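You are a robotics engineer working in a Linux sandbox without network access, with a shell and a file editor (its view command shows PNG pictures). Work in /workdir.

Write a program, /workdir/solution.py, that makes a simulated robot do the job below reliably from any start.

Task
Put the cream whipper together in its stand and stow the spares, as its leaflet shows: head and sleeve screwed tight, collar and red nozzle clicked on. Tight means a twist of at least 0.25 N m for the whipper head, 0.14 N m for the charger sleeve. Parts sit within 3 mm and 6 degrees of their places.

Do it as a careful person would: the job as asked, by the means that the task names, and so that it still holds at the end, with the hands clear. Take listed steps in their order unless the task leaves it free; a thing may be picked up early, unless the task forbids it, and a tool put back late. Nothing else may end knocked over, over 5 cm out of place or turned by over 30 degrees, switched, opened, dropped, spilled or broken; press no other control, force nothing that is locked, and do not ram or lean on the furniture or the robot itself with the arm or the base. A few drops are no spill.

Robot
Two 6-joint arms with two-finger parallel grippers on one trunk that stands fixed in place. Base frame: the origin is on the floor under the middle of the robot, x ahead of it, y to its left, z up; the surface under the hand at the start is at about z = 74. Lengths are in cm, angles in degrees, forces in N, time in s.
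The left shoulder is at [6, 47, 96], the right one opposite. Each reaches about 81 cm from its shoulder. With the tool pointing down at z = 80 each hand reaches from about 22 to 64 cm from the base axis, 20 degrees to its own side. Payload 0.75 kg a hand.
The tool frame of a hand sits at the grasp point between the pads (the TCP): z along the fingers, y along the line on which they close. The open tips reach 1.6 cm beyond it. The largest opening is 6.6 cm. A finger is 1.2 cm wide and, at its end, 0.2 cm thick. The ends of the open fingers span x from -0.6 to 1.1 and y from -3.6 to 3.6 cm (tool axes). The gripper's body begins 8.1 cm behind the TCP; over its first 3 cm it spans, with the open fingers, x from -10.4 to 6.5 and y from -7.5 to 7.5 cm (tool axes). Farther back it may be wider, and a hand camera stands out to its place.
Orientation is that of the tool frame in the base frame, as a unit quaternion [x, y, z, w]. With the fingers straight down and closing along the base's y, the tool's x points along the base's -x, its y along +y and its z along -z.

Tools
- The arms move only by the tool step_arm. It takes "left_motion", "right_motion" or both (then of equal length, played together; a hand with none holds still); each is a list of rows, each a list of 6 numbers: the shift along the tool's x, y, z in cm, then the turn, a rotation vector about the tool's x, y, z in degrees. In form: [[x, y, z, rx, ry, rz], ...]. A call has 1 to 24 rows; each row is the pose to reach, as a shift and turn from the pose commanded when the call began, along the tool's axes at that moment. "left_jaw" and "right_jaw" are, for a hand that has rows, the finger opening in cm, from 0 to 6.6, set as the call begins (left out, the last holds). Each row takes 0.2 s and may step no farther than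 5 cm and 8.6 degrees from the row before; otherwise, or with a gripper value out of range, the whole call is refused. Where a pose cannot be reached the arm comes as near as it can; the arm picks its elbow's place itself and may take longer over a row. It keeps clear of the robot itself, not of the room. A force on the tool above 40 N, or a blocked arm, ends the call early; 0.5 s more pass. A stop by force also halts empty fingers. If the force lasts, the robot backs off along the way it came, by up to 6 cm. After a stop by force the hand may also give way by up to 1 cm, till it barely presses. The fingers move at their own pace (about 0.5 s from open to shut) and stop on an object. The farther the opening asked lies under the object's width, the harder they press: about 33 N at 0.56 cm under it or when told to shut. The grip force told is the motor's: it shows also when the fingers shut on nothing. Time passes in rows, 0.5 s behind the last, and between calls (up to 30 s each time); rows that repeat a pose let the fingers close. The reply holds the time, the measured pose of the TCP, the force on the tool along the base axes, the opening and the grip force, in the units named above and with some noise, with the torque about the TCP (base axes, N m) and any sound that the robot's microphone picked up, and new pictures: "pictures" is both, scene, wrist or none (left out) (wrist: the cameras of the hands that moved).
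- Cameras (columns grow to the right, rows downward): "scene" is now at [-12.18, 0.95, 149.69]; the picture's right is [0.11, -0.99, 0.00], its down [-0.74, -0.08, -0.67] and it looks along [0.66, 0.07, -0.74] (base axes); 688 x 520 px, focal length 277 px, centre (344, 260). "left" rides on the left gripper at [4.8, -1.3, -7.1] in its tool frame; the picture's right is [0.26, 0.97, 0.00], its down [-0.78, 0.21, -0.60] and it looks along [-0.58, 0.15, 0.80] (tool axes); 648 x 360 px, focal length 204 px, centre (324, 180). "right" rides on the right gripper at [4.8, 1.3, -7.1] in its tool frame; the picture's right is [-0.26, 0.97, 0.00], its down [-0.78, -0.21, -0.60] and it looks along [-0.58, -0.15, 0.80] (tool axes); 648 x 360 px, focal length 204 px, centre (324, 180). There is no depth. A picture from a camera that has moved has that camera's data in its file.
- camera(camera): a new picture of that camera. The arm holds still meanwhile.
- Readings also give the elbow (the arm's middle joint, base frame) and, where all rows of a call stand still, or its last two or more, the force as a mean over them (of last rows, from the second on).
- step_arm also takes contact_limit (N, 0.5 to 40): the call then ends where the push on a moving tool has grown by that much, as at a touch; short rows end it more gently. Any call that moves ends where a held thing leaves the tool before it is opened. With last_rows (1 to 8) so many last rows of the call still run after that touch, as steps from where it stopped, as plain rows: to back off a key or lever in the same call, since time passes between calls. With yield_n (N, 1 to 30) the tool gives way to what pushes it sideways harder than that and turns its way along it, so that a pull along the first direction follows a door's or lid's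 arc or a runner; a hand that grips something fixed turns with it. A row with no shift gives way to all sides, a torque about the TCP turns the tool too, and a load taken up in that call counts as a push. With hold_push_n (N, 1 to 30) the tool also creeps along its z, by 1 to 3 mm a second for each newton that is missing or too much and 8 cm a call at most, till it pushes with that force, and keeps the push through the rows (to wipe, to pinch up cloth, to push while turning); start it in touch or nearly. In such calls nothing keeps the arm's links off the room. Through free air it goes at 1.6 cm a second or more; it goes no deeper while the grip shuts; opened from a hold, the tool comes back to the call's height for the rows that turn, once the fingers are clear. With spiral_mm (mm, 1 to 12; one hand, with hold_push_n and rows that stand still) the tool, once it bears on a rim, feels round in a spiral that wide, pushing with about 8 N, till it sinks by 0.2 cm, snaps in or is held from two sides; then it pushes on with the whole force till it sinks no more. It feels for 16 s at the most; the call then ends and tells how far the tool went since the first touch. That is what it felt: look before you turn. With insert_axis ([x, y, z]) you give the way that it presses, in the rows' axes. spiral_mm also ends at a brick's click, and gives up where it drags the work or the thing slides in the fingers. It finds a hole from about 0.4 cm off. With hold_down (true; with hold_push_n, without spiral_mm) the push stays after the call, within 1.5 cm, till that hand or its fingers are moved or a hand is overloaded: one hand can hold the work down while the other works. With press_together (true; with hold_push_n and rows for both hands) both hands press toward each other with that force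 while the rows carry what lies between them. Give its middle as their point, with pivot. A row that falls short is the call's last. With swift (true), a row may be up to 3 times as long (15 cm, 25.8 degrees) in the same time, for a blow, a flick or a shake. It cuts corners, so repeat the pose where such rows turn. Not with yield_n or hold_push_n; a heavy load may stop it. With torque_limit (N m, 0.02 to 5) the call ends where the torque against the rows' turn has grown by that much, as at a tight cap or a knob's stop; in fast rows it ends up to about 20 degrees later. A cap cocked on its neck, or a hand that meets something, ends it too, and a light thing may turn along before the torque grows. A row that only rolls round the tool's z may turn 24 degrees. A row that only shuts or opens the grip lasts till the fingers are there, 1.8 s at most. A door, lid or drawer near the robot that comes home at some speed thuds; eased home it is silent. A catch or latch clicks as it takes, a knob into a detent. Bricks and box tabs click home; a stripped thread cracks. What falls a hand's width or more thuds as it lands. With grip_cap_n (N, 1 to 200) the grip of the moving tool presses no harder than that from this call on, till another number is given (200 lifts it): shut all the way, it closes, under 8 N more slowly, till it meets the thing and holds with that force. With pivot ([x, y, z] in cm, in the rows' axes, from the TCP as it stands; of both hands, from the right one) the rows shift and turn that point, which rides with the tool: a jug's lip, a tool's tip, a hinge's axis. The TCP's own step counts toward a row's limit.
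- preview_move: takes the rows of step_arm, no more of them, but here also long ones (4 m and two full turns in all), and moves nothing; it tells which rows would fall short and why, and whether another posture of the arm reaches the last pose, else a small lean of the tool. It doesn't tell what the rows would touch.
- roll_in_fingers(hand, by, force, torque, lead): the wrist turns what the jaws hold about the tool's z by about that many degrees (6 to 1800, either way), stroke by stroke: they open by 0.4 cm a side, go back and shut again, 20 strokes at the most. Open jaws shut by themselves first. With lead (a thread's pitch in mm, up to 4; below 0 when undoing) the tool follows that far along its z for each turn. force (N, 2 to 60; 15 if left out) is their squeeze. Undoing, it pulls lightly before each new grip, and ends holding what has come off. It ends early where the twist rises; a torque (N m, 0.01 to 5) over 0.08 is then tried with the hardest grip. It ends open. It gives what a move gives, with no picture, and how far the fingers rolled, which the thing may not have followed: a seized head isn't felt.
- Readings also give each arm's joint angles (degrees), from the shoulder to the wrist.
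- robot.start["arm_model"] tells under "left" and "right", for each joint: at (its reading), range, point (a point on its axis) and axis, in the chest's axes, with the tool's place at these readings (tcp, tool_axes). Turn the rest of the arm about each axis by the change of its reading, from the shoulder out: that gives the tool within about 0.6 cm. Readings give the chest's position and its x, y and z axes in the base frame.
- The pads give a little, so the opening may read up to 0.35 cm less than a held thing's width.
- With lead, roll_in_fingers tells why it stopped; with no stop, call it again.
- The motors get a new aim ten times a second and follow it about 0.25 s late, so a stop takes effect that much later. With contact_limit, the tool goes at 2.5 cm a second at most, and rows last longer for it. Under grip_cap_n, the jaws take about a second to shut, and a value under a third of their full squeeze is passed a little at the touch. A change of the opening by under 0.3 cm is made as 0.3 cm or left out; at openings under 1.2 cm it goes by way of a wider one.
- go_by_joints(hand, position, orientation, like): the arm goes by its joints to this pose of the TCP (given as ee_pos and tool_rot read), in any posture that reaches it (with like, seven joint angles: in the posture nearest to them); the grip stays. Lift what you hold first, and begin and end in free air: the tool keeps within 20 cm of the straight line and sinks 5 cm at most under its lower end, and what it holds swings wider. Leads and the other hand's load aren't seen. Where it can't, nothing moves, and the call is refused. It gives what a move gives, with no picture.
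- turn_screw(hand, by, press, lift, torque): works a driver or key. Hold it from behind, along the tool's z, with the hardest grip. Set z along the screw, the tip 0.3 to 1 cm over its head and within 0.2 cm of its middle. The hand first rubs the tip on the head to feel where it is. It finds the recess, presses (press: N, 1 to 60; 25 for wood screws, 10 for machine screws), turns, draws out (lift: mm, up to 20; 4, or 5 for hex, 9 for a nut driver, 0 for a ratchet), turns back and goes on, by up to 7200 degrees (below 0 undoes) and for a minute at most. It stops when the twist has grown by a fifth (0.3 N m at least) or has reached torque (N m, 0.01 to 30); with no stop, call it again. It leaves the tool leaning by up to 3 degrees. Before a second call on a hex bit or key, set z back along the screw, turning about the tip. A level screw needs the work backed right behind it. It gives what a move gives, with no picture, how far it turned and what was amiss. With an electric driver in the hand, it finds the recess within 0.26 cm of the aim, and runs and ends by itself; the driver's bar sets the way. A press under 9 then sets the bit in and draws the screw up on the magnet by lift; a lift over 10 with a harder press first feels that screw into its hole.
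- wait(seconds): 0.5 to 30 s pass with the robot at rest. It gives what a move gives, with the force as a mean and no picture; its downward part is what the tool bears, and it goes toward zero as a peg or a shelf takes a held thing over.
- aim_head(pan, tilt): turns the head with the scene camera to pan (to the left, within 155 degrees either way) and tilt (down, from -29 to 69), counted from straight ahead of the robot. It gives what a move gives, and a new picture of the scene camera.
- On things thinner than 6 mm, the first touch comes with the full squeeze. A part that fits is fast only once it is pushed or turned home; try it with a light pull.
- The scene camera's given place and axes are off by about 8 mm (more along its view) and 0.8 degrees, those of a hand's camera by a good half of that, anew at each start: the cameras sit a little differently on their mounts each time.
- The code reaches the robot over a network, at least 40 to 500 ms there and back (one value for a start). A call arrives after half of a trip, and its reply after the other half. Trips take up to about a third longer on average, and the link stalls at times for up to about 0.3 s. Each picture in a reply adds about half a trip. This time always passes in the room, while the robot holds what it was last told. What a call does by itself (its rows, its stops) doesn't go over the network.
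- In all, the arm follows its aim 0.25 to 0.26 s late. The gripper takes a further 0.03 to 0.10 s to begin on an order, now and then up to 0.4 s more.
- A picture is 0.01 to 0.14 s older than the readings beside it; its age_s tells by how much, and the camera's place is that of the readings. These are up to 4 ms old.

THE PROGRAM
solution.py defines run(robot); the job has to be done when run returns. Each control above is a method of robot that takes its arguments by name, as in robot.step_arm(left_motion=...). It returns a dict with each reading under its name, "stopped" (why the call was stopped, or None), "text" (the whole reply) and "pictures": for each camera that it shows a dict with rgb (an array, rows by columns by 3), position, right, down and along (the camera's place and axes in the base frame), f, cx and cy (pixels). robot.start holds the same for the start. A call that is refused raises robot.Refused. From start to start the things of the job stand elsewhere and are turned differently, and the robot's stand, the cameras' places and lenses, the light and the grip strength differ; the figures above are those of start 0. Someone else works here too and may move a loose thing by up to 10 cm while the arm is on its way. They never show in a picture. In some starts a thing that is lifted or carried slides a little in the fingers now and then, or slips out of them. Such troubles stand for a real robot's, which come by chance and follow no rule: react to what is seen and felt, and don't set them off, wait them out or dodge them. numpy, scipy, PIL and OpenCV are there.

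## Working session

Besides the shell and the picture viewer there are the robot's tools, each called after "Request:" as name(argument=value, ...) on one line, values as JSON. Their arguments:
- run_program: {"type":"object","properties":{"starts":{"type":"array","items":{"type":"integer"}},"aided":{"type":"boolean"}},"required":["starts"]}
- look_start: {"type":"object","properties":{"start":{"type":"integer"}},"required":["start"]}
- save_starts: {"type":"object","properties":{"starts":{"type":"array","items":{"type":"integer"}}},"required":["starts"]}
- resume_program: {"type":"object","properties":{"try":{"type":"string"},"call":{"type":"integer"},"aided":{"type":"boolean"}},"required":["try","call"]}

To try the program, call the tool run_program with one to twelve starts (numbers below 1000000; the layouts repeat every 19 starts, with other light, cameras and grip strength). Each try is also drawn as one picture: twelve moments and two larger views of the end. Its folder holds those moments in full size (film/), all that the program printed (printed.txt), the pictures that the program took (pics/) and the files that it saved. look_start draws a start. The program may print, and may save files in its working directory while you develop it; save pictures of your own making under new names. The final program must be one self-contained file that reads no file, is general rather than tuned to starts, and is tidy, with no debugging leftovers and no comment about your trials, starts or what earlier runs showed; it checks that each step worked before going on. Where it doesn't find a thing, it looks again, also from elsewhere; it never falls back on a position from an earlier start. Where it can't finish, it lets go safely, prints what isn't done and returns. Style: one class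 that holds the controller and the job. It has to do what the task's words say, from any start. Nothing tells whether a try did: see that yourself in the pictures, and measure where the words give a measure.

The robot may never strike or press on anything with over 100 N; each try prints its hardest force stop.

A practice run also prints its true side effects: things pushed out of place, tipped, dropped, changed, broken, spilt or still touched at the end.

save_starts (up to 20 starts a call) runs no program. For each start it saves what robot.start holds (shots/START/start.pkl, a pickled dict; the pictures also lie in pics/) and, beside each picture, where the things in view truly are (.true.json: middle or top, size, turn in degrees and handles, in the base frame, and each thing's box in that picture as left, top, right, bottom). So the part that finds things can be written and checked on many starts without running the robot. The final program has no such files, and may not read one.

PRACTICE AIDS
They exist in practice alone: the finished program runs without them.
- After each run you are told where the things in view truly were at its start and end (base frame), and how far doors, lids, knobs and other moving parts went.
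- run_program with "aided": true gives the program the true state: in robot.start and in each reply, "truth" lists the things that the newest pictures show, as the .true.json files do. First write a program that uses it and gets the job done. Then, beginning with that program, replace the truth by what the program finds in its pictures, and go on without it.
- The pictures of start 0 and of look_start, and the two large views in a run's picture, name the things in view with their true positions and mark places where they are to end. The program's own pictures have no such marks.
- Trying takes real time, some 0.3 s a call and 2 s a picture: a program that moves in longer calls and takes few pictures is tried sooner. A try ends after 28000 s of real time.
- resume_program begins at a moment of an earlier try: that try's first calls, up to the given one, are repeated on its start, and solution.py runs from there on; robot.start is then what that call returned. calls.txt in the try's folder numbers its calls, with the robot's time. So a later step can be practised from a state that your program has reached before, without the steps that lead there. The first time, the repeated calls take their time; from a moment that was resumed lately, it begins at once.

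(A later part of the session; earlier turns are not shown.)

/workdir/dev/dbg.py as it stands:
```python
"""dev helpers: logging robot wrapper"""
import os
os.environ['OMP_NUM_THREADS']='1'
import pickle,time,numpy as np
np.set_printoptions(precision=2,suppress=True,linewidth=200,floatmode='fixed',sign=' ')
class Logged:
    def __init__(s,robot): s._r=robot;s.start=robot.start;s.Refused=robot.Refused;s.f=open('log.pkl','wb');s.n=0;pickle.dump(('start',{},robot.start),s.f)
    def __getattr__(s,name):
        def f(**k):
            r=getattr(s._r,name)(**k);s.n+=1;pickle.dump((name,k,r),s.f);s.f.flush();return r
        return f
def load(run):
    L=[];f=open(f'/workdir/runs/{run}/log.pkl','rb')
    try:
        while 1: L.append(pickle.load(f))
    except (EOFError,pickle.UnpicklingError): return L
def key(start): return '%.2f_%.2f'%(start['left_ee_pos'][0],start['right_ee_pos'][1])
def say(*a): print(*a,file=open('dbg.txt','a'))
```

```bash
        if not part.fast:
            raise RuntimeError(f"the {part.kind} doesn't become fast")

    def retrieve(self, part, step):
        """Looks for a part that doesn't show in its seat.  If it lies nowhere else, it is taken to be there after all."""
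        self.forget(part, part.pose[0])
        try:
            self.search(part.kind)
        except LookupError:
            self.things.append(part)
        else:
            del self.mounted[step.number]
            raise RuntimeError(f"the {part.kind} didn't stay in its place")

    def recover(self):
        """Gets both hands empty and clear after something went wrong."""
        for arm in self.arms:
            if arm.held and not arm.held.host:
                self.lift(arm, 4)
                stops = [(self.stances(arm, arm.held, pose, arm.grip, (0.3, 3)).min() + shaky, pose)
                         for pose, shaky in self.stopovers(arm.held)]
                self.set_down(arm, min(stops, key=lambda stop: stop[0])[1])
            elif self.clearance(arm, arm.q)[0] < 2:
                arm.width = 0
                self.release(arm, 4)

    def work(self):
        self.take_stock()
        for step in STEPS:
            for attempt in range(6):
                try:
                    if attempt:
                        self.recover()
                    self.do(step)
                    break
                except RuntimeError as trouble:
                    print(f"{step.kind}: {trouble}")
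            else:
                raise RuntimeError("gave up")
        for arm in self.arms:
            self.park(arm)
E
./py - <<'E'
from ed import *
sub('part, tool, ticks = arm.held, self.tool(arm), tool_plane(disc(2.4, 0.08))','part, tool, ticks = arm.held, self.tool(arm), disc(2.4, 0.08)[:, [0, 2, 1]]')
sub('PAD_X = 0.33','ROOM = 0.8\nPAD = np.array([0.33, 0, 1.1])')
sub('jaw=WIDE, held=None, grip=None)','jaw=WIDE, held=None, grip=None, width=0.0)')
sub('arm.opening < GRIPS[arm.held.kind].width - 0.6','arm.opening < 0.3 * arm.width')
s=open('dev/src/09_kinds.py').read()
a=s.index('# Where each part is pinched');b=s.index("# The leaflet's steps")
s=s[:a]+'''# Each part's width between the fingers, the squeeze, and where it may be pinched, the best place first
# (height on the part, depth along the fingers, offset from its axis).
GRIPS = {name: Record(width=width, open=min(width + ROOM, WIDE), force=force, pinches=pinches)
         for name, width, force, *pinches in [
    ("flask", 5.04, 200, (10.8, 1.0)),
    ("seal", 0.82, 15, (0.95, 1.1, 2.09), (0.95, 1.1, -2.09)),
    ("head", 6.0, 200, (1.3, 0.9)),
    ("pin", 1.2, 200, (1.3, 1.15), (1.1, 1.35)),
    ("collar", 2.1, 200, (1.2, 1.05), (1.2, 1.3)),
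    ("charger", 1.8, 200, (5.0, 0.8), (5.0, 1.25), (3.6, 1.25), (2.3, 1.25)),
    ("sleeve", 3.1, 200, (4.7, 0.85), (5.0, 1.25), (3.0, 1.2), (1.2, 1.2)),
    *[(colour + " nozzle", 1.68, 200, (0.85, 1.15), (0.8, 1.33)) for colour in ("red", "white", "blue")]]}
'''+s[b:]
open('dev/src/09_kinds.py','w').write(s)
sub('''STEPS = [Record(**{"clear": rim, "lowest": 0.1, "click": False, "press": None, "thread": None, **more},''','''STEPS = [Record(**{"clear": rim, "click": False, "press": None, "thread": None, **more},
                rises=(more.get("lowest", 0.1), rim, more.get("clear", rim) + 2.2),''')
sub('''{"thread": Record(pitch=0.233, twist=0.25, press=27, lift=2.5)}''','''
     {"thread": Record(pitch=0.233, twist=0.25, press=35, lift=2.5, across=(2.4, 5.11))}''')
sub('0.16, \n','0.16,\n')
sub('press=20, lift=0)','press=19, lift=0, across=None)')
sub('# The table as a map','TURNS = 3\nLEVELS = {"stand": TABLE, "flask": TABLE + 1.4, "head": TABLE + 11.6}\n# The table as a map')
sub('''        partner = self.partner(arm)
        theirs, their_radii = self.arm_balls(partner, partner.q, np.array([(0, 0, -2, 6), (-2, 0, -11, 11)]))
        for centre, radius in zip(theirs[0], their_radii):
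            near = norm(centres[:, 0] - centre) < 40
            gaps[near] = np.minimum(gaps[near], norm(centres[near] - centre) - radii - radius)
        return (gaps / (1 + 0.7 * np.minimum(radii, 2.2)) if work else gaps).min(1)''','''        if partner:
            theirs, their_radii = self.arm_balls(partner, partner.q, np.array([(0, 0, -2, 6), (-2, 0, -11, 11)]))
            for centre, radius in zip(theirs[0], their_radii):
                near = norm(centres[:, 0] - centre) < 40
                gaps[near] = np.minimum(gaps[near], norm(centres[near] - centre) - radii - radius)
        bulk = np.minimum(radii, 1.8) * bool(work)
        return ((gaps + 0.35 * bulk) / (1 + 1.6 * bulk)).min(1)''')
sub('opening=None, work=None):','opening=None, work=None, partner=None):')
sub('room = self.clearance(arm, ends) - 0.25','room = self.clearance(arm, ends, partner=self.partner(arm)) - 0.25')
sub('self.clearance(arm, path[::stride]) <','self.clearance(arm, path[::stride], partner=self.partner(arm)) <')
method('examine','''
    def examine(self, kind, views, spots, step=0.8):
        """The thing of a kind that best suits the pictures at one of some spots, whichever way it rests."""
        shape, centre, choices = KINDS[kind].shape, spots.mean(0), []
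        for tilt in KINDS[kind].rests:
            thing = Record(kind=kind, shape=shape, host=None)
            poses = [self.resting(shape, centre, tilt, yaw) for yaw in self.yaws(shape, tilt, step)]
            thing.score = self.best_of(thing, views, poses, spots - centre, 0)
            if thing.score > 0.15:
                self.fit(thing, views, [0.3, 0.3, 0.08, 0, 0, 10], reach=2)
                thing.score = self.match(thing, views, np.zeros((1, 3)))[0] * self.roundness(thing, views)
            thing.score -= 0.06 * (tilt != KINDS[kind].rests[0])
            choices.append(thing)
        return max(choices, key=lambda thing: thing.score)

    def roundness(self, thing, views):
        """1 where most pictures show edges of all directions at a small thing, less where it is just a straight edge."""
        middle, shares = self.middle(thing), []
        for view in views if thing.shape.bound < 2 else []:
            patch = middle + disc(1, 0.11) @ swing(Z, unit(middle - view.pose[0])).T * thing.shape.bound
            grain = sample(view.grain, project(view, patch))
            if grain[:, 2].mean() > 0.7 and self.shows(view, middle[None], [thing])[0]:
                shares.append((norm(grain[:, :2]).sum() - norm(grain[:, :2].sum(0))) / grain[:, 2].sum())
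        return np.clip(np.quantile(shares, 0.3) / 0.16, 0.4, 1) if shares else 1
''')
method('inspect','''
    def is_gone(self, thing, view):
        """Whether a picture should show a good part of a thing, and doesn't."""
        shown = len(self.edges_in(view, thing)[0])
        return shown > 30 and self.match(thing, [view], disc(0.4, 0.06)).max() < 0.35 * KINDS[thing.kind].score

    def mouth_signs(self, sleeve, views):
        """For each picture of an end of the sleeve, how well it suits: the mouth is unevenly lit, the closed end evenly."""
        signs = []
        for view, (height, way) in product(views, ((0, -1), (sleeve.shape.height, 1))):
            face = sleeve.pose[0] + (disc(1, 0.15) + height * Z) @ sleeve.pose[1].T
            if angle_between(view.pose[0] - face[0], way * sleeve.pose[1][:, 2]) < 68 and self.shows(view, face, [sleeve]).all():
                signs.append(way * np.log(0.12 / np.log(sample(view.rgb, project(view, face)).mean(1) + 1).std()))
        return signs

    def inspect(self, arm, part):
        """Measures how a loose part lies, from close by.  Returns the pictures."""
        views = self.close_ups(arm, part, self.middle(part))
        spots = self.middle(part) + disc(1.2, 0.1)
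        spots[:, 2] = self.floor_under(self.middle(part))
        self.forget(part, self.middle(part))
        found = self.examine(part.kind, views, spots, 0.3)
        if found.score < 0.5 * KINDS[part.kind].score or self.is_gone(found, views[-1]):
            raise RuntimeError(f"the {part.kind} isn't where it was")
        part.pose = found.pose
        self.things.append(part)
        if part.kind == "sleeve":
            while abs(sum(self.mouth_signs(part, views))) < 0.8 and len(views) < 5:
                views = self.close_ups(arm, part, self.middle(part), 1, taken=views)
            if sum(self.mouth_signs(part, views)) < 0:
                part.pose = compose(part.pose, (part.shape.height * Z, DOWN))
        return views
''')
method('close_ups','''
    def close_ups(self, arm, thing, target, count=2, distance=None, taken=()):
        """Some more pictures of a spot on a thing, each from another side."""
        views, distance = list(taken), distance or 10.5 + 1.3 * min(thing.shape.bound, 5)
        for _ in range(count):
            self.travel(arm, self.vantage(arm, thing, target, distance, views))
            if arm.jaw < WIDE:
                self.set_jaw(arm, WIDE, rows=3)
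            views.append(self.glance(arm))
        return views
''')
sub('free = self.clearance(arm, q[batch]) > 2','free = self.clearance(arm, q[batch], WIDE) > 2')
sub('-0.55 if arm.held else -0.3','-0.3')
sub('if other is not thing and other is not arm.held:','if other is not thing:')
sub('''                self.set_jaw(arm, WIDE)
                self.unknown = unknown + [Record(shape=blanket, pose=(TABLE * Z, np.eye(3)))]
                for thing in self.find([kind], self.close_ups(arm, None, spot + 2 * Z, 4, 22)):
                    return thing
''','''                self.unknown = unknown + [Record(shape=blanket, pose=(TABLE * Z, np.eye(3)))]
                with suppress(RuntimeError):
                    for thing in self.find([kind], self.close_ups(arm, None, spot + 2 * Z, 4, 22)):
                        if kind in GRIPS:
                            self.inspect(self.nearest_arm(thing.pose[0]), thing)
                        return thing
''')
sub('from itertools','from contextlib import suppress\nfrom itertools')
method('refit','''
    def shift(self, thing, pose):
        """Notes a new pose for a thing, and with it for all that it bears."""
        for rider in self.riders(thing):
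            rider.pose = compose(pose, compose(inverse(thing.pose), rider.pose))
        thing.pose = pose

    def refit(self, thing, views, reach):
        """Corrects a thing's pose by some pictures.  Tells whether they show it."""
        before = thing.pose
        yaws = [yaw for yaw in self.yaws(thing.shape, round(angle_between(thing.pose[1][:, 2], Z), -1), 0.4)
                if min(yaw, 360 - yaw) * thing.shape.bound < 80 * reach]
        score = self.best_of(thing, views, [(before[0], about(Z, yaw) @ before[1]) for yaw in yaws], disc(reach, 0.08))
        self.fit(thing, views, [0.2, 0.2, 0.1, 0, 0, 5 * (len(yaws) > 1)])
        shown = max(score, self.match(thing, views, np.zeros((1, 3)))[0]) > 0.45 * KINDS[thing.kind].score
        thing.pose, after = before, thing.pose
        if shown:
            self.shift(thing, after)
        return shown
''')
method('inspect_seat','''
    def inspect_seat(self, arm, step):
        """Measures where the host of a step stands, from close by.  Returns the pictures."""
        host, stand = self.named(step.host), self.named("stand")
        self.shift(host, (np.r_[host.pose[0][:2], LEVELS[host.kind]], host.pose[1]))
        views = self.close_ups(arm, host, self.seat(step)[0] + step.rim * Z)
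        if self.refit(host, views, 1.5) and not self.is_gone(host, views[-1]):
            return views
        things = self.things
        for thing in (*self.riders(stand), stand):
            self.forget(thing, thing.pose[0])
        try:
            moved = self.search("stand")
        finally:
            self.things = things
        self.shift(stand, moved.pose)
        raise RuntimeError(f"the {step.host} wasn't where it had been")
''')
sub('''        thing.doubt = np.sqrt(np.diag(np.linalg.inv(firmness))[:6])
        thing.play = moved[6:].reshape(-1, 2)
''','')
E
cat > dev/pl2.py <<'E'
from pl import *
def tl(p): return round(turn_of(p.grip[1]@DOWN)[1])
for s in map(int,sys.argv[1:]):
    w=layout(s);t0=time.time();txt=str(s%19)
    for st in STEPS:
        L=[t for t in w.things if t.kind==st.kind and not t.host];P=[w.plan(t,st) for t in L];i=np.argmin([p.cost for p in P]);p,t=P[i],L[i];txt+=' %s:'%st.kind[:3]
        for k in range(5):
            if np.isinf(p.cost):
                try: p=w.plan(w.hindrance(t),None);txt+='(%s)'%p.part.kind[:3]
                except RuntimeError: pass
            txt+='%s%d%s%.0f'%(p.arm.name[0],tl(p),'S%d/'%round(angle_between(p.stopover[1][:,2],Z)) if p.stopover else '/',p.cost)
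            if not p.stopover: break
            p.part.pose=p.stopover;p=w.plan(t,st);txt+='>'
        t.host=w.named(st.host);t.pose=w.seat(st)[0],about(Z,0)
        if st.thread:
            u=GRIPS[t.kind];T=np.arange(-60,61,10.);w.forget(t,t.pose[0])
            try:
                a,k,c=w.best_stance(t,w.grip_at(T,*u.pinches[0]),(.3,st.thread.lift+.5),None,lambda k,c:c.min()+abs(T[k])/40+20/(len(w.stroke_of(c))+.1));txt+='[%s%d %d]'%(a.name[0],T[k],10*len(w.stroke_of(c))-10)
            except RuntimeError: txt+='[NO]'
            w.things.append(t)
    print(txt,'%.0fs'%(time.time()-t0),flush=True)
E
(./py dev/pl2.py 19 20 21 22 23 24 25 26 27 > /tmp/o1 2>&1 & ./py dev/pl2.py 28 29 30 31 32 33 34 35 36 37 > /tmp/o2 2>&1; wait); cat /tmp/o1 /tmp/o2
```

```text
0 fla:l20/1 sea:l10/3 hea:l20/2[l0 160] pin:r-10S0/8>l10/3 col:l-60/3 red:r120S105/8>l80/4 cha:l10/1 sle:l-80/3[l0 160] whi:r40/6 blu:l0/2 cha:l40/2 cha:l30/2 cha:l20/2 29s
1 fla:l20/1 sea:l20/3 hea:l20/2[l20 150] pin:l30/3 col:l60/2 red:l70/3 cha:l30/2 sle:l-80/3[l30 120] whi:l40/3 blu:r20/2 cha:r40/2 cha:r30/2 cha:r30/2 15s
2 fla:l20/1 sea:l10/3 hea:l20/2[l10 160] pin:r40/4 col:l70/2 red:l90/5 cha:l20/1 sle:l-60/2[l20 140] whi:r-20/3 blu:r10/2 cha:r40/2 cha:r30/2 cha:r30/2 17s
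3 fla:l20/1 sea:l0/3 hea:l10/2[l0 160] pin:r30/3 col:l-70/3 red:r90/4 cha:l20/1 sle:l60/2[l0 160] whi:l20/2 blu:l20/2 cha:r40/2 cha:r20/1 cha:l50/3 24s
4 fla:l40/2 sea:l30/4 hea:l40/2[r50 110] pin:r30/4 col:l60/2 red:l80/3 cha:r40/2 sle:l60/2[r-50 90] whi:r10S0/4>l20/2 blu:l10/2 cha:r60/3 cha:r60/4 cha:r60/5 17s
5 fla:l20/1 sea:l10/3 hea:l20/2[l10 160] pin:l30/3 col:l70/2 red:r80/3 cha:l40/2 sle:l50/4[l20 130] whi:r30/4 blu:r30/3 cha:r50/3 cha:r40/2 cha:r40/2 17s
6 fla:l20/1 sea:l0/2 hea:l20/2[l0 160] pin:r-30/7 col:l-70/3 red:l-70/3 cha:l50/2 sle:r-80/3[l0 160] whi:r20/2 blu:l40/3 cha:r40/2 cha:r30/2 cha:r20/2 19s
7 fla:l20/1 sea:l20/3 hea:l20/2[l20 130] pin:r30/5 col:r90/6 red:r90/9 cha:r50/3 sle:r80/3[l30 110] whi:r30S0/5>l20/2 blu:l10/2 cha:r20S0/6>l40/2 cha:r30S0/6>l20/1 cha:r50S0/6>l20/1 44s
8 fla:l20/1 sea:l0/2 hea:l10/2[l0 160] pin:l30/5 col:l80/3 red:l80/3 cha:l20/1 sle:l60/6[l10 160] whi:l20/2 blu:l20/3 cha:l50/2 cha:r60/3 cha:r-110S90/11>r80/3 32s
9 fla:l30/1 sea:l20/3 hea:l30/2[r20 160] pin:r140S90/15>l70/6 col:l90/3 red:l90/4 cha:r30/2 sle:r80/5[r30 140] whi:l20/3 blu:l10/2 cha:l40/2 cha:l20/1 cha:r20S0/6>l10/1 36s
10 fla:l10/1 sea:l0/2 hea:l20/2[l0 160] pin:l10/6 col:l50/3 red:r110S105/8>l90/4 cha:l20/1 sle:l70/2[l0 160] whi:l20/2 blu:l10/2 cha:l40/2 cha:l40/2 cha:r40/3 30s
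11 fla:l20/1 sea:l0/2 hea:l20/2[l0 160] pin:l30/3 col:l60/2 red:l90/4 cha:l50/3 sle:l80/3[l10 160] whi:l20/2 blu:l20/2 cha:r20S0/6>l50/2 cha:r30S0/6>l30/2 cha:r70/8 49s
12 fla:l20/1 sea:l0/3 hea:l10/2[l0 160] pin:r140S90/12>l90/3 col:r-70/6 red:l-90/5 cha:l20/1 sle:r-50S0/8>l20/1[l10 160] whi:r40/4 blu:l20/2 cha:l50/2 cha:r-50/3 cha:r40/2 32s
13 fla:l20/1 sea:l20/3 hea:l20/2[l20 140] pin:r40/7 col:l60/2 red:l90/5 cha:l30/1 sle:r70/3[l30 120] whi:r30/3 blu:l-40/4 cha:r40/2 cha:r40/2 cha:r30/2 17s
14 fla:l20/1 sea:l0/2 hea:l20/2[l0 160] pin:r0S0/10>l20/2 col:r70/3 red:r90/4 cha:l30/2 sle:r80/5[l10 160] whi:r30/4 blu:r20/2 cha:r50/2 cha:r40/2 cha:r80/5 38s
15 fla:l20/1 sea:l20/3 hea:l20/2[l20 120] pin:r10S0/8>l20/3 col:l80/3 red:l80/3 cha:l40/2 sle:l60/3[l30 110] whi:r30/3 blu:r20/2 cha:r50/2 cha:r40/2 cha:r30/2 19s
16 fla:l20/1 sea:l20/3 hea:l20/2[l20 140] pin:l20/3 col:l90/3 red:l70/3 cha:l30/1 sle:l-80/3[l30 120] whi:r30/3 blu:r30/3 cha:r40/2 cha:r30/2 cha:r30/2 17s
17 fla:l10/1 sea:l0/2 hea:l20/2[l0 160] pin:l40/4 col:l-150/inf red:l90/8 cha:l20/1 sle:r-40S0/7>l20/1[l0 160] whi:l50/5 blu:l10/2 cha:l50/2 cha:l30/2 cha:r60/4 38s
18 fla:l20/1 sea:l0/2 hea:l20/2[l0 160] pin:r140S90/14>l80/4 col:l80/3 red:r110S105/7>l90/4 cha:l20/1 sle:r-50S0/5>l20/1[l10 160] whi:l20/2 blu:l20/2 cha:l40/2 cha:r60/3 cha:r50/2 43sTraceback (most recent call last):
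  File "<stdin>", line 2, in <module>
TypeError: string indices must be integers, not 'str'
```

```bash
cd /workdir && ls dev dev/src && wc -l dev/src/* && cat dev/build.sh dev/runner.py dev/ed.py dev/lg
```

```text
dev:
__pycache__
ba0.py
base0.py
build.sh
cal
cal_1.pkl
calall.py
choose_survey.py
close_1.pkl
close_1b.pkl
close_1c.pkl
dbg.py
det.py
dims.py
ed.py
finger.py
fit0.py
kin0.py
lab.py
layouts.py
lg
lib0.py
model2.py
model3.py
mont.py
off.py
pl.py
pl2.py
plot.py
prof.py
replay.py
runner.py
sagfit.py
sagfit2.py
sn.py
src
state_a.pkl
state_b.pkl
state_c0.pkl
state_c1.pkl
state_c2.pkl
state_c3.pkl
state_d0.pkl
state_d1.pkl
state_d2.pkl
state_d3.pkl
state_d4.pkl
state_d5.pkl
state_d6.pkl
state_e.pkl
state_f.pkl
state_g.pkl
state_h.pkl
state_i.pkl
sv
sv.py
truecal.py
util.py
whip.py

dev/src:
00_head.py
05_geom.py
07_shapes.py
08_parts.py
09_kinds.py
10_arm.py
20_plan.py
30_calib.py
40_vision.py
45_find.py
50_hands.py
   61 dev/src/00_head.py
   85 dev/src/05_geom.py
   45 dev/src/07_shapes.py
   29 dev/src/08_parts.py
   58 dev/src/09_kinds.py
  201 dev/src/10_arm.py
  118 dev/src/20_plan.py
  186 dev/src/30_calib.py
  119 dev/src/40_vision.py
  349 dev/src/45_find.py
  437 dev/src/50_hands.py
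 1688 total
#!/bin/sh
cd /workdir/dev; cat src/*.py > whip.py
"""dev harness: logs, checkpoints, truth comparison"""
from dbg import *
from whip import *
import whip,json,traceback,resource
NM={'brown bottle':'cacao','yellow bottle':'banana','blue bottle':'curacao','clear bottle':'rum','charger':'cream charger'}
def number(): return int(os.getcwd().split('start')[-1].split('_')[0])
def things_of(r):
    t=r.get('truth',[]);return t['things'] if isinstance(t,dict) else t
def true_mid(t):
    p=np.array(t['centre'],float);R=about(Z,t['yaw'])@about(Y,t['tilt'])
    if 'head' in t['name']: p=p-R[:,1]*.93
    if 'nozzle' in t['name']: p=p+R[:,2]*.185
    return p
def brief(x):
    if isinstance(x,Record): return getattr(x,'kind',None) or getattr(x,'name',None) or ('cost %.1f %s tilt %d spin %d stop %s'%(x.cost,x.arm.name,round(turn_of(x.grip[1]@DOWN)[1]),x.spin,x.stopover and (x.stopover[0],x.stopover[1][:,2])) if hasattr(x,'stopover') else 'rec')
    if isinstance(x,(bool,np.bool_,str,int,type(None))): return str(x)
    if isinstance(x,float): return '%.2f'%x
    if isinstance(x,np.ndarray) and x.size<7: return str(x)
    return '.'
class Dev(Whipper):
    depth=0;base=0;npic=0
    def no(s): return s.base+s.robot.n
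    def log(s,*a): say('%4d %4.0f'%(s.no(),s.reply['t'])+'  '*s.depth,*a)
    def call(s,c,**k):
        r=super().call(c,**k)
        extra=[l[:200] for l in r['text'].split('\n') if not l.startswith(('t:','left_','right_','chest','head pan')) and 'joints allow' not in l]
        if c=='step_arm' and (extra or r['stopped']): s.log('   !!',r['stopped'] or '',*extra)
        return r
    def look(s,arm=None):
        v=super().look(arm);v.truth=s.truth=things_of(s.robot.last);v.no=s.no()
        v.things=[(t.kind,t.pose) for t in s.things];v.held=[(a.held.kind,a.grip,compose(s.tool(a),a.grip)) for a in s.arms if a.held];v.why=[f.name for f in traceback.extract_stack() if f.name not in('f',)][-6:-1]
        pickle.dump(v,open('views.pkl','ab'))
        for a in s.arms:
            if a.held: s.versus(Record(kind=a.held.kind,shape=a.held.shape,pose=compose(s.tool(a),a.grip)),'held')
        return v
    def versus(s,t,tag='',truth=None):
        c=[x for x in (truth or getattr(s,'truth',[])) if NM.get(t.kind,t.kind) in x['name']];m=s.middle(t);tilt=angle_between(t.pose[1][:,2],Z)
        yaw=heading(t.pose[1][:,2 if 20<tilt<160 else 0]);txt=''
        if c: x=min(c,key=lambda x:norm(true_mid(x)-m));txt='true-belief %s yaw %.0f tilt %.0f'%(true_mid(x)-m,x['yaw'],x['tilt'])
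        s.log('   =',tag,t.kind,m,'yaw %.0f tilt %.0f'%(yaw,tilt),txt)
    def peek(s,*things,cam='scene'):
        if 'truth' in s.robot.start:
            T=things_of(s.robot.camera(camera=cam))
            for t in things: s.versus(t,'PEEK',T)
    def save(s,name):
        pickle.dump({k:v for k,v in s.__dict__.items() if k not in('robot','reply')}|dict(base=s.no()),open('ck_%s.pkl'%name,'wb'));s.log('CHECKPOINT',name,'cpu %.0f'%time.process_time(),'mem %d'%(resource.getrusage(0).ru_maxrss/1e3))
    def take_stock(s):
        if s.base: return
        s.alltruth=[];super().take_stock()
        T=[t for v in views('.') for t in v.truth]+things_of(s.robot.start)
        for t in s.things[1:]: s.versus(t,'%.2f'%getattr(t,'score',0),T)
    def do(s,step):
        if step.number<getattr(s,'at_step',0): return
        if step.number>OPT.get('last',99): raise SystemExit
        s.at_step=step.number
        if not os.path.exists('ck_%d.pkl'%step.number): s.save(step.number)
        try: super().do(step)
        except RuntimeError as e: s.log('TROUBLE',e);raise
        s.peek(s.mounted[step.number],s.named(step.host))
    def refit(s,t,V,r):
        p=t.pose[0];ok=super().refit(t,V,r);s.versus(t,'refit %s moved %s'%(ok,t.pose[0]-p));return ok
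    def inspect(s,a,t):
        V=super().inspect(a,t);s.versus(t,'inspected');return V
    def twist(s,a,x):
        v=super().twist(a,x);s.tw=getattr(s,'tw',[])+['%.0f'%(100*v)];return v
    def release(s,a,*k):
        if getattr(s,'tw',0): s.log('   z %.2f'%s.carried(a)[0][2],'jaw',a.opening,'twists',*s.tw);s.tw=[]
        return super().release(a,*k)
def traced(name):
    g=getattr(Dev,name)
    def f(s,*a,**k):
        quiet=name in('lower','shut','is_gone','plan')
        if not quiet: s.log(name,*map(brief,a))
        s.depth+=1
        try: r=g(s,*a,**k)
        finally: s.depth-=1
        if name in('lower','shut'): s.log(name,*map(brief,a),'->',brief(r),'F',s.reply[a[0].name+'_force'],'jaw',a[0].opening)
        elif name=='plan' or quiet and r: s.log(name,*map(brief,a),'->',brief(r))
        return r
    setattr(Dev,name,f)
for n in 'pick insert press screw set_down search recover lower shut is_gone plan inspect_seat'.split():
    if hasattr(Dev,n): traced(n)
def views(run):
    L=[];f=open((run if run=='.' else f'/workdir/runs/{run}')+'/views.pkl','rb')
    try:
        while 1: L.append(pickle.load(f))
    except (EOFError,pickle.UnpicklingError): return L
class Light:
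    def __init__(s,robot): s._r=robot;s.start=robot.start;s.Refused=robot.Refused;s.f=open('log.pkl','wb');s.n=0;pickle.dump(('start',{},robot.start),s.f)
    def __getattr__(s,name):
        def f(**k):
            r=s.last=getattr(s._r,name)(**k);s.n+=1;pickle.dump((name,k,{a:b for a,b in r.items() if a!='pictures'}),s.f);s.f.flush();return r
        return f
OPT={}
def main(robot,cls=Dev,**opt):
    OPT.update(opt);w=cls(Light(robot))
    if robot.start['t']>1:
        run,name=opt['resume'][number()];w.__dict__.update(pickle.load(open(f'/workdir/runs/{run}/ck_{name}.pkl','rb')));w.depth=0
        for t in w.things:
            if t.kind in KINDS: t.shape=KINDS[t.kind].shape
    try: w.work()
    except SystemExit: pass
    except Exception: say(traceback.format_exc())
    w.save('end')
import glob,subprocess
def sub(old,new,count=1):
    hits=[f for f in glob.glob('/workdir/dev/src/*.py') if old in open(f).read()]
    assert len(hits)==1,(len(hits),old)
    s=open(hits[0]).read();assert count==0 or s.count(old)==count,(s.count(old),old)
    open(hits[0],'w').write(s.replace(old,new));subprocess.run('/workdir/dev/build.sh')
def method(name,new):
    import re
    pat=re.compile(r'(    @staticmethod\n)?    def '+name+r'\(.*?(?=\n    (?:def |@|# ---)|\n\ndef |\Z)',re.S)
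    hits=[f for f in glob.glob('/workdir/dev/src/*.py') if re.search(r'^    def '+name+r'\(',open(f).read(),re.M)]
    assert len(hits)==1,(hits,name)
    s=open(hits[0]).read();m=[m for m in pat.finditer(s) if s[m.start()-1]=='\n'][0]
    open(hits[0],'w').write(s[:m.start()]+new.strip('\n')+'\n'+s[m.end():] if new else s[:m.start()-1]+s[m.end():]);subprocess.run('/workdir/dev/build.sh')
#!/bin/sh
# lg run from-call to-call [grep -v]
awk -v a=$2 -v b=$3 '($1+0>=a && $1+0<=b)' /workdir/runs/$1/dbg.txt | sed 's/  */ /g; s/true-belief/t-b/; s/\[ /[/g' | grep -v "${4:-CHECKP}" | cut -c1-210
```

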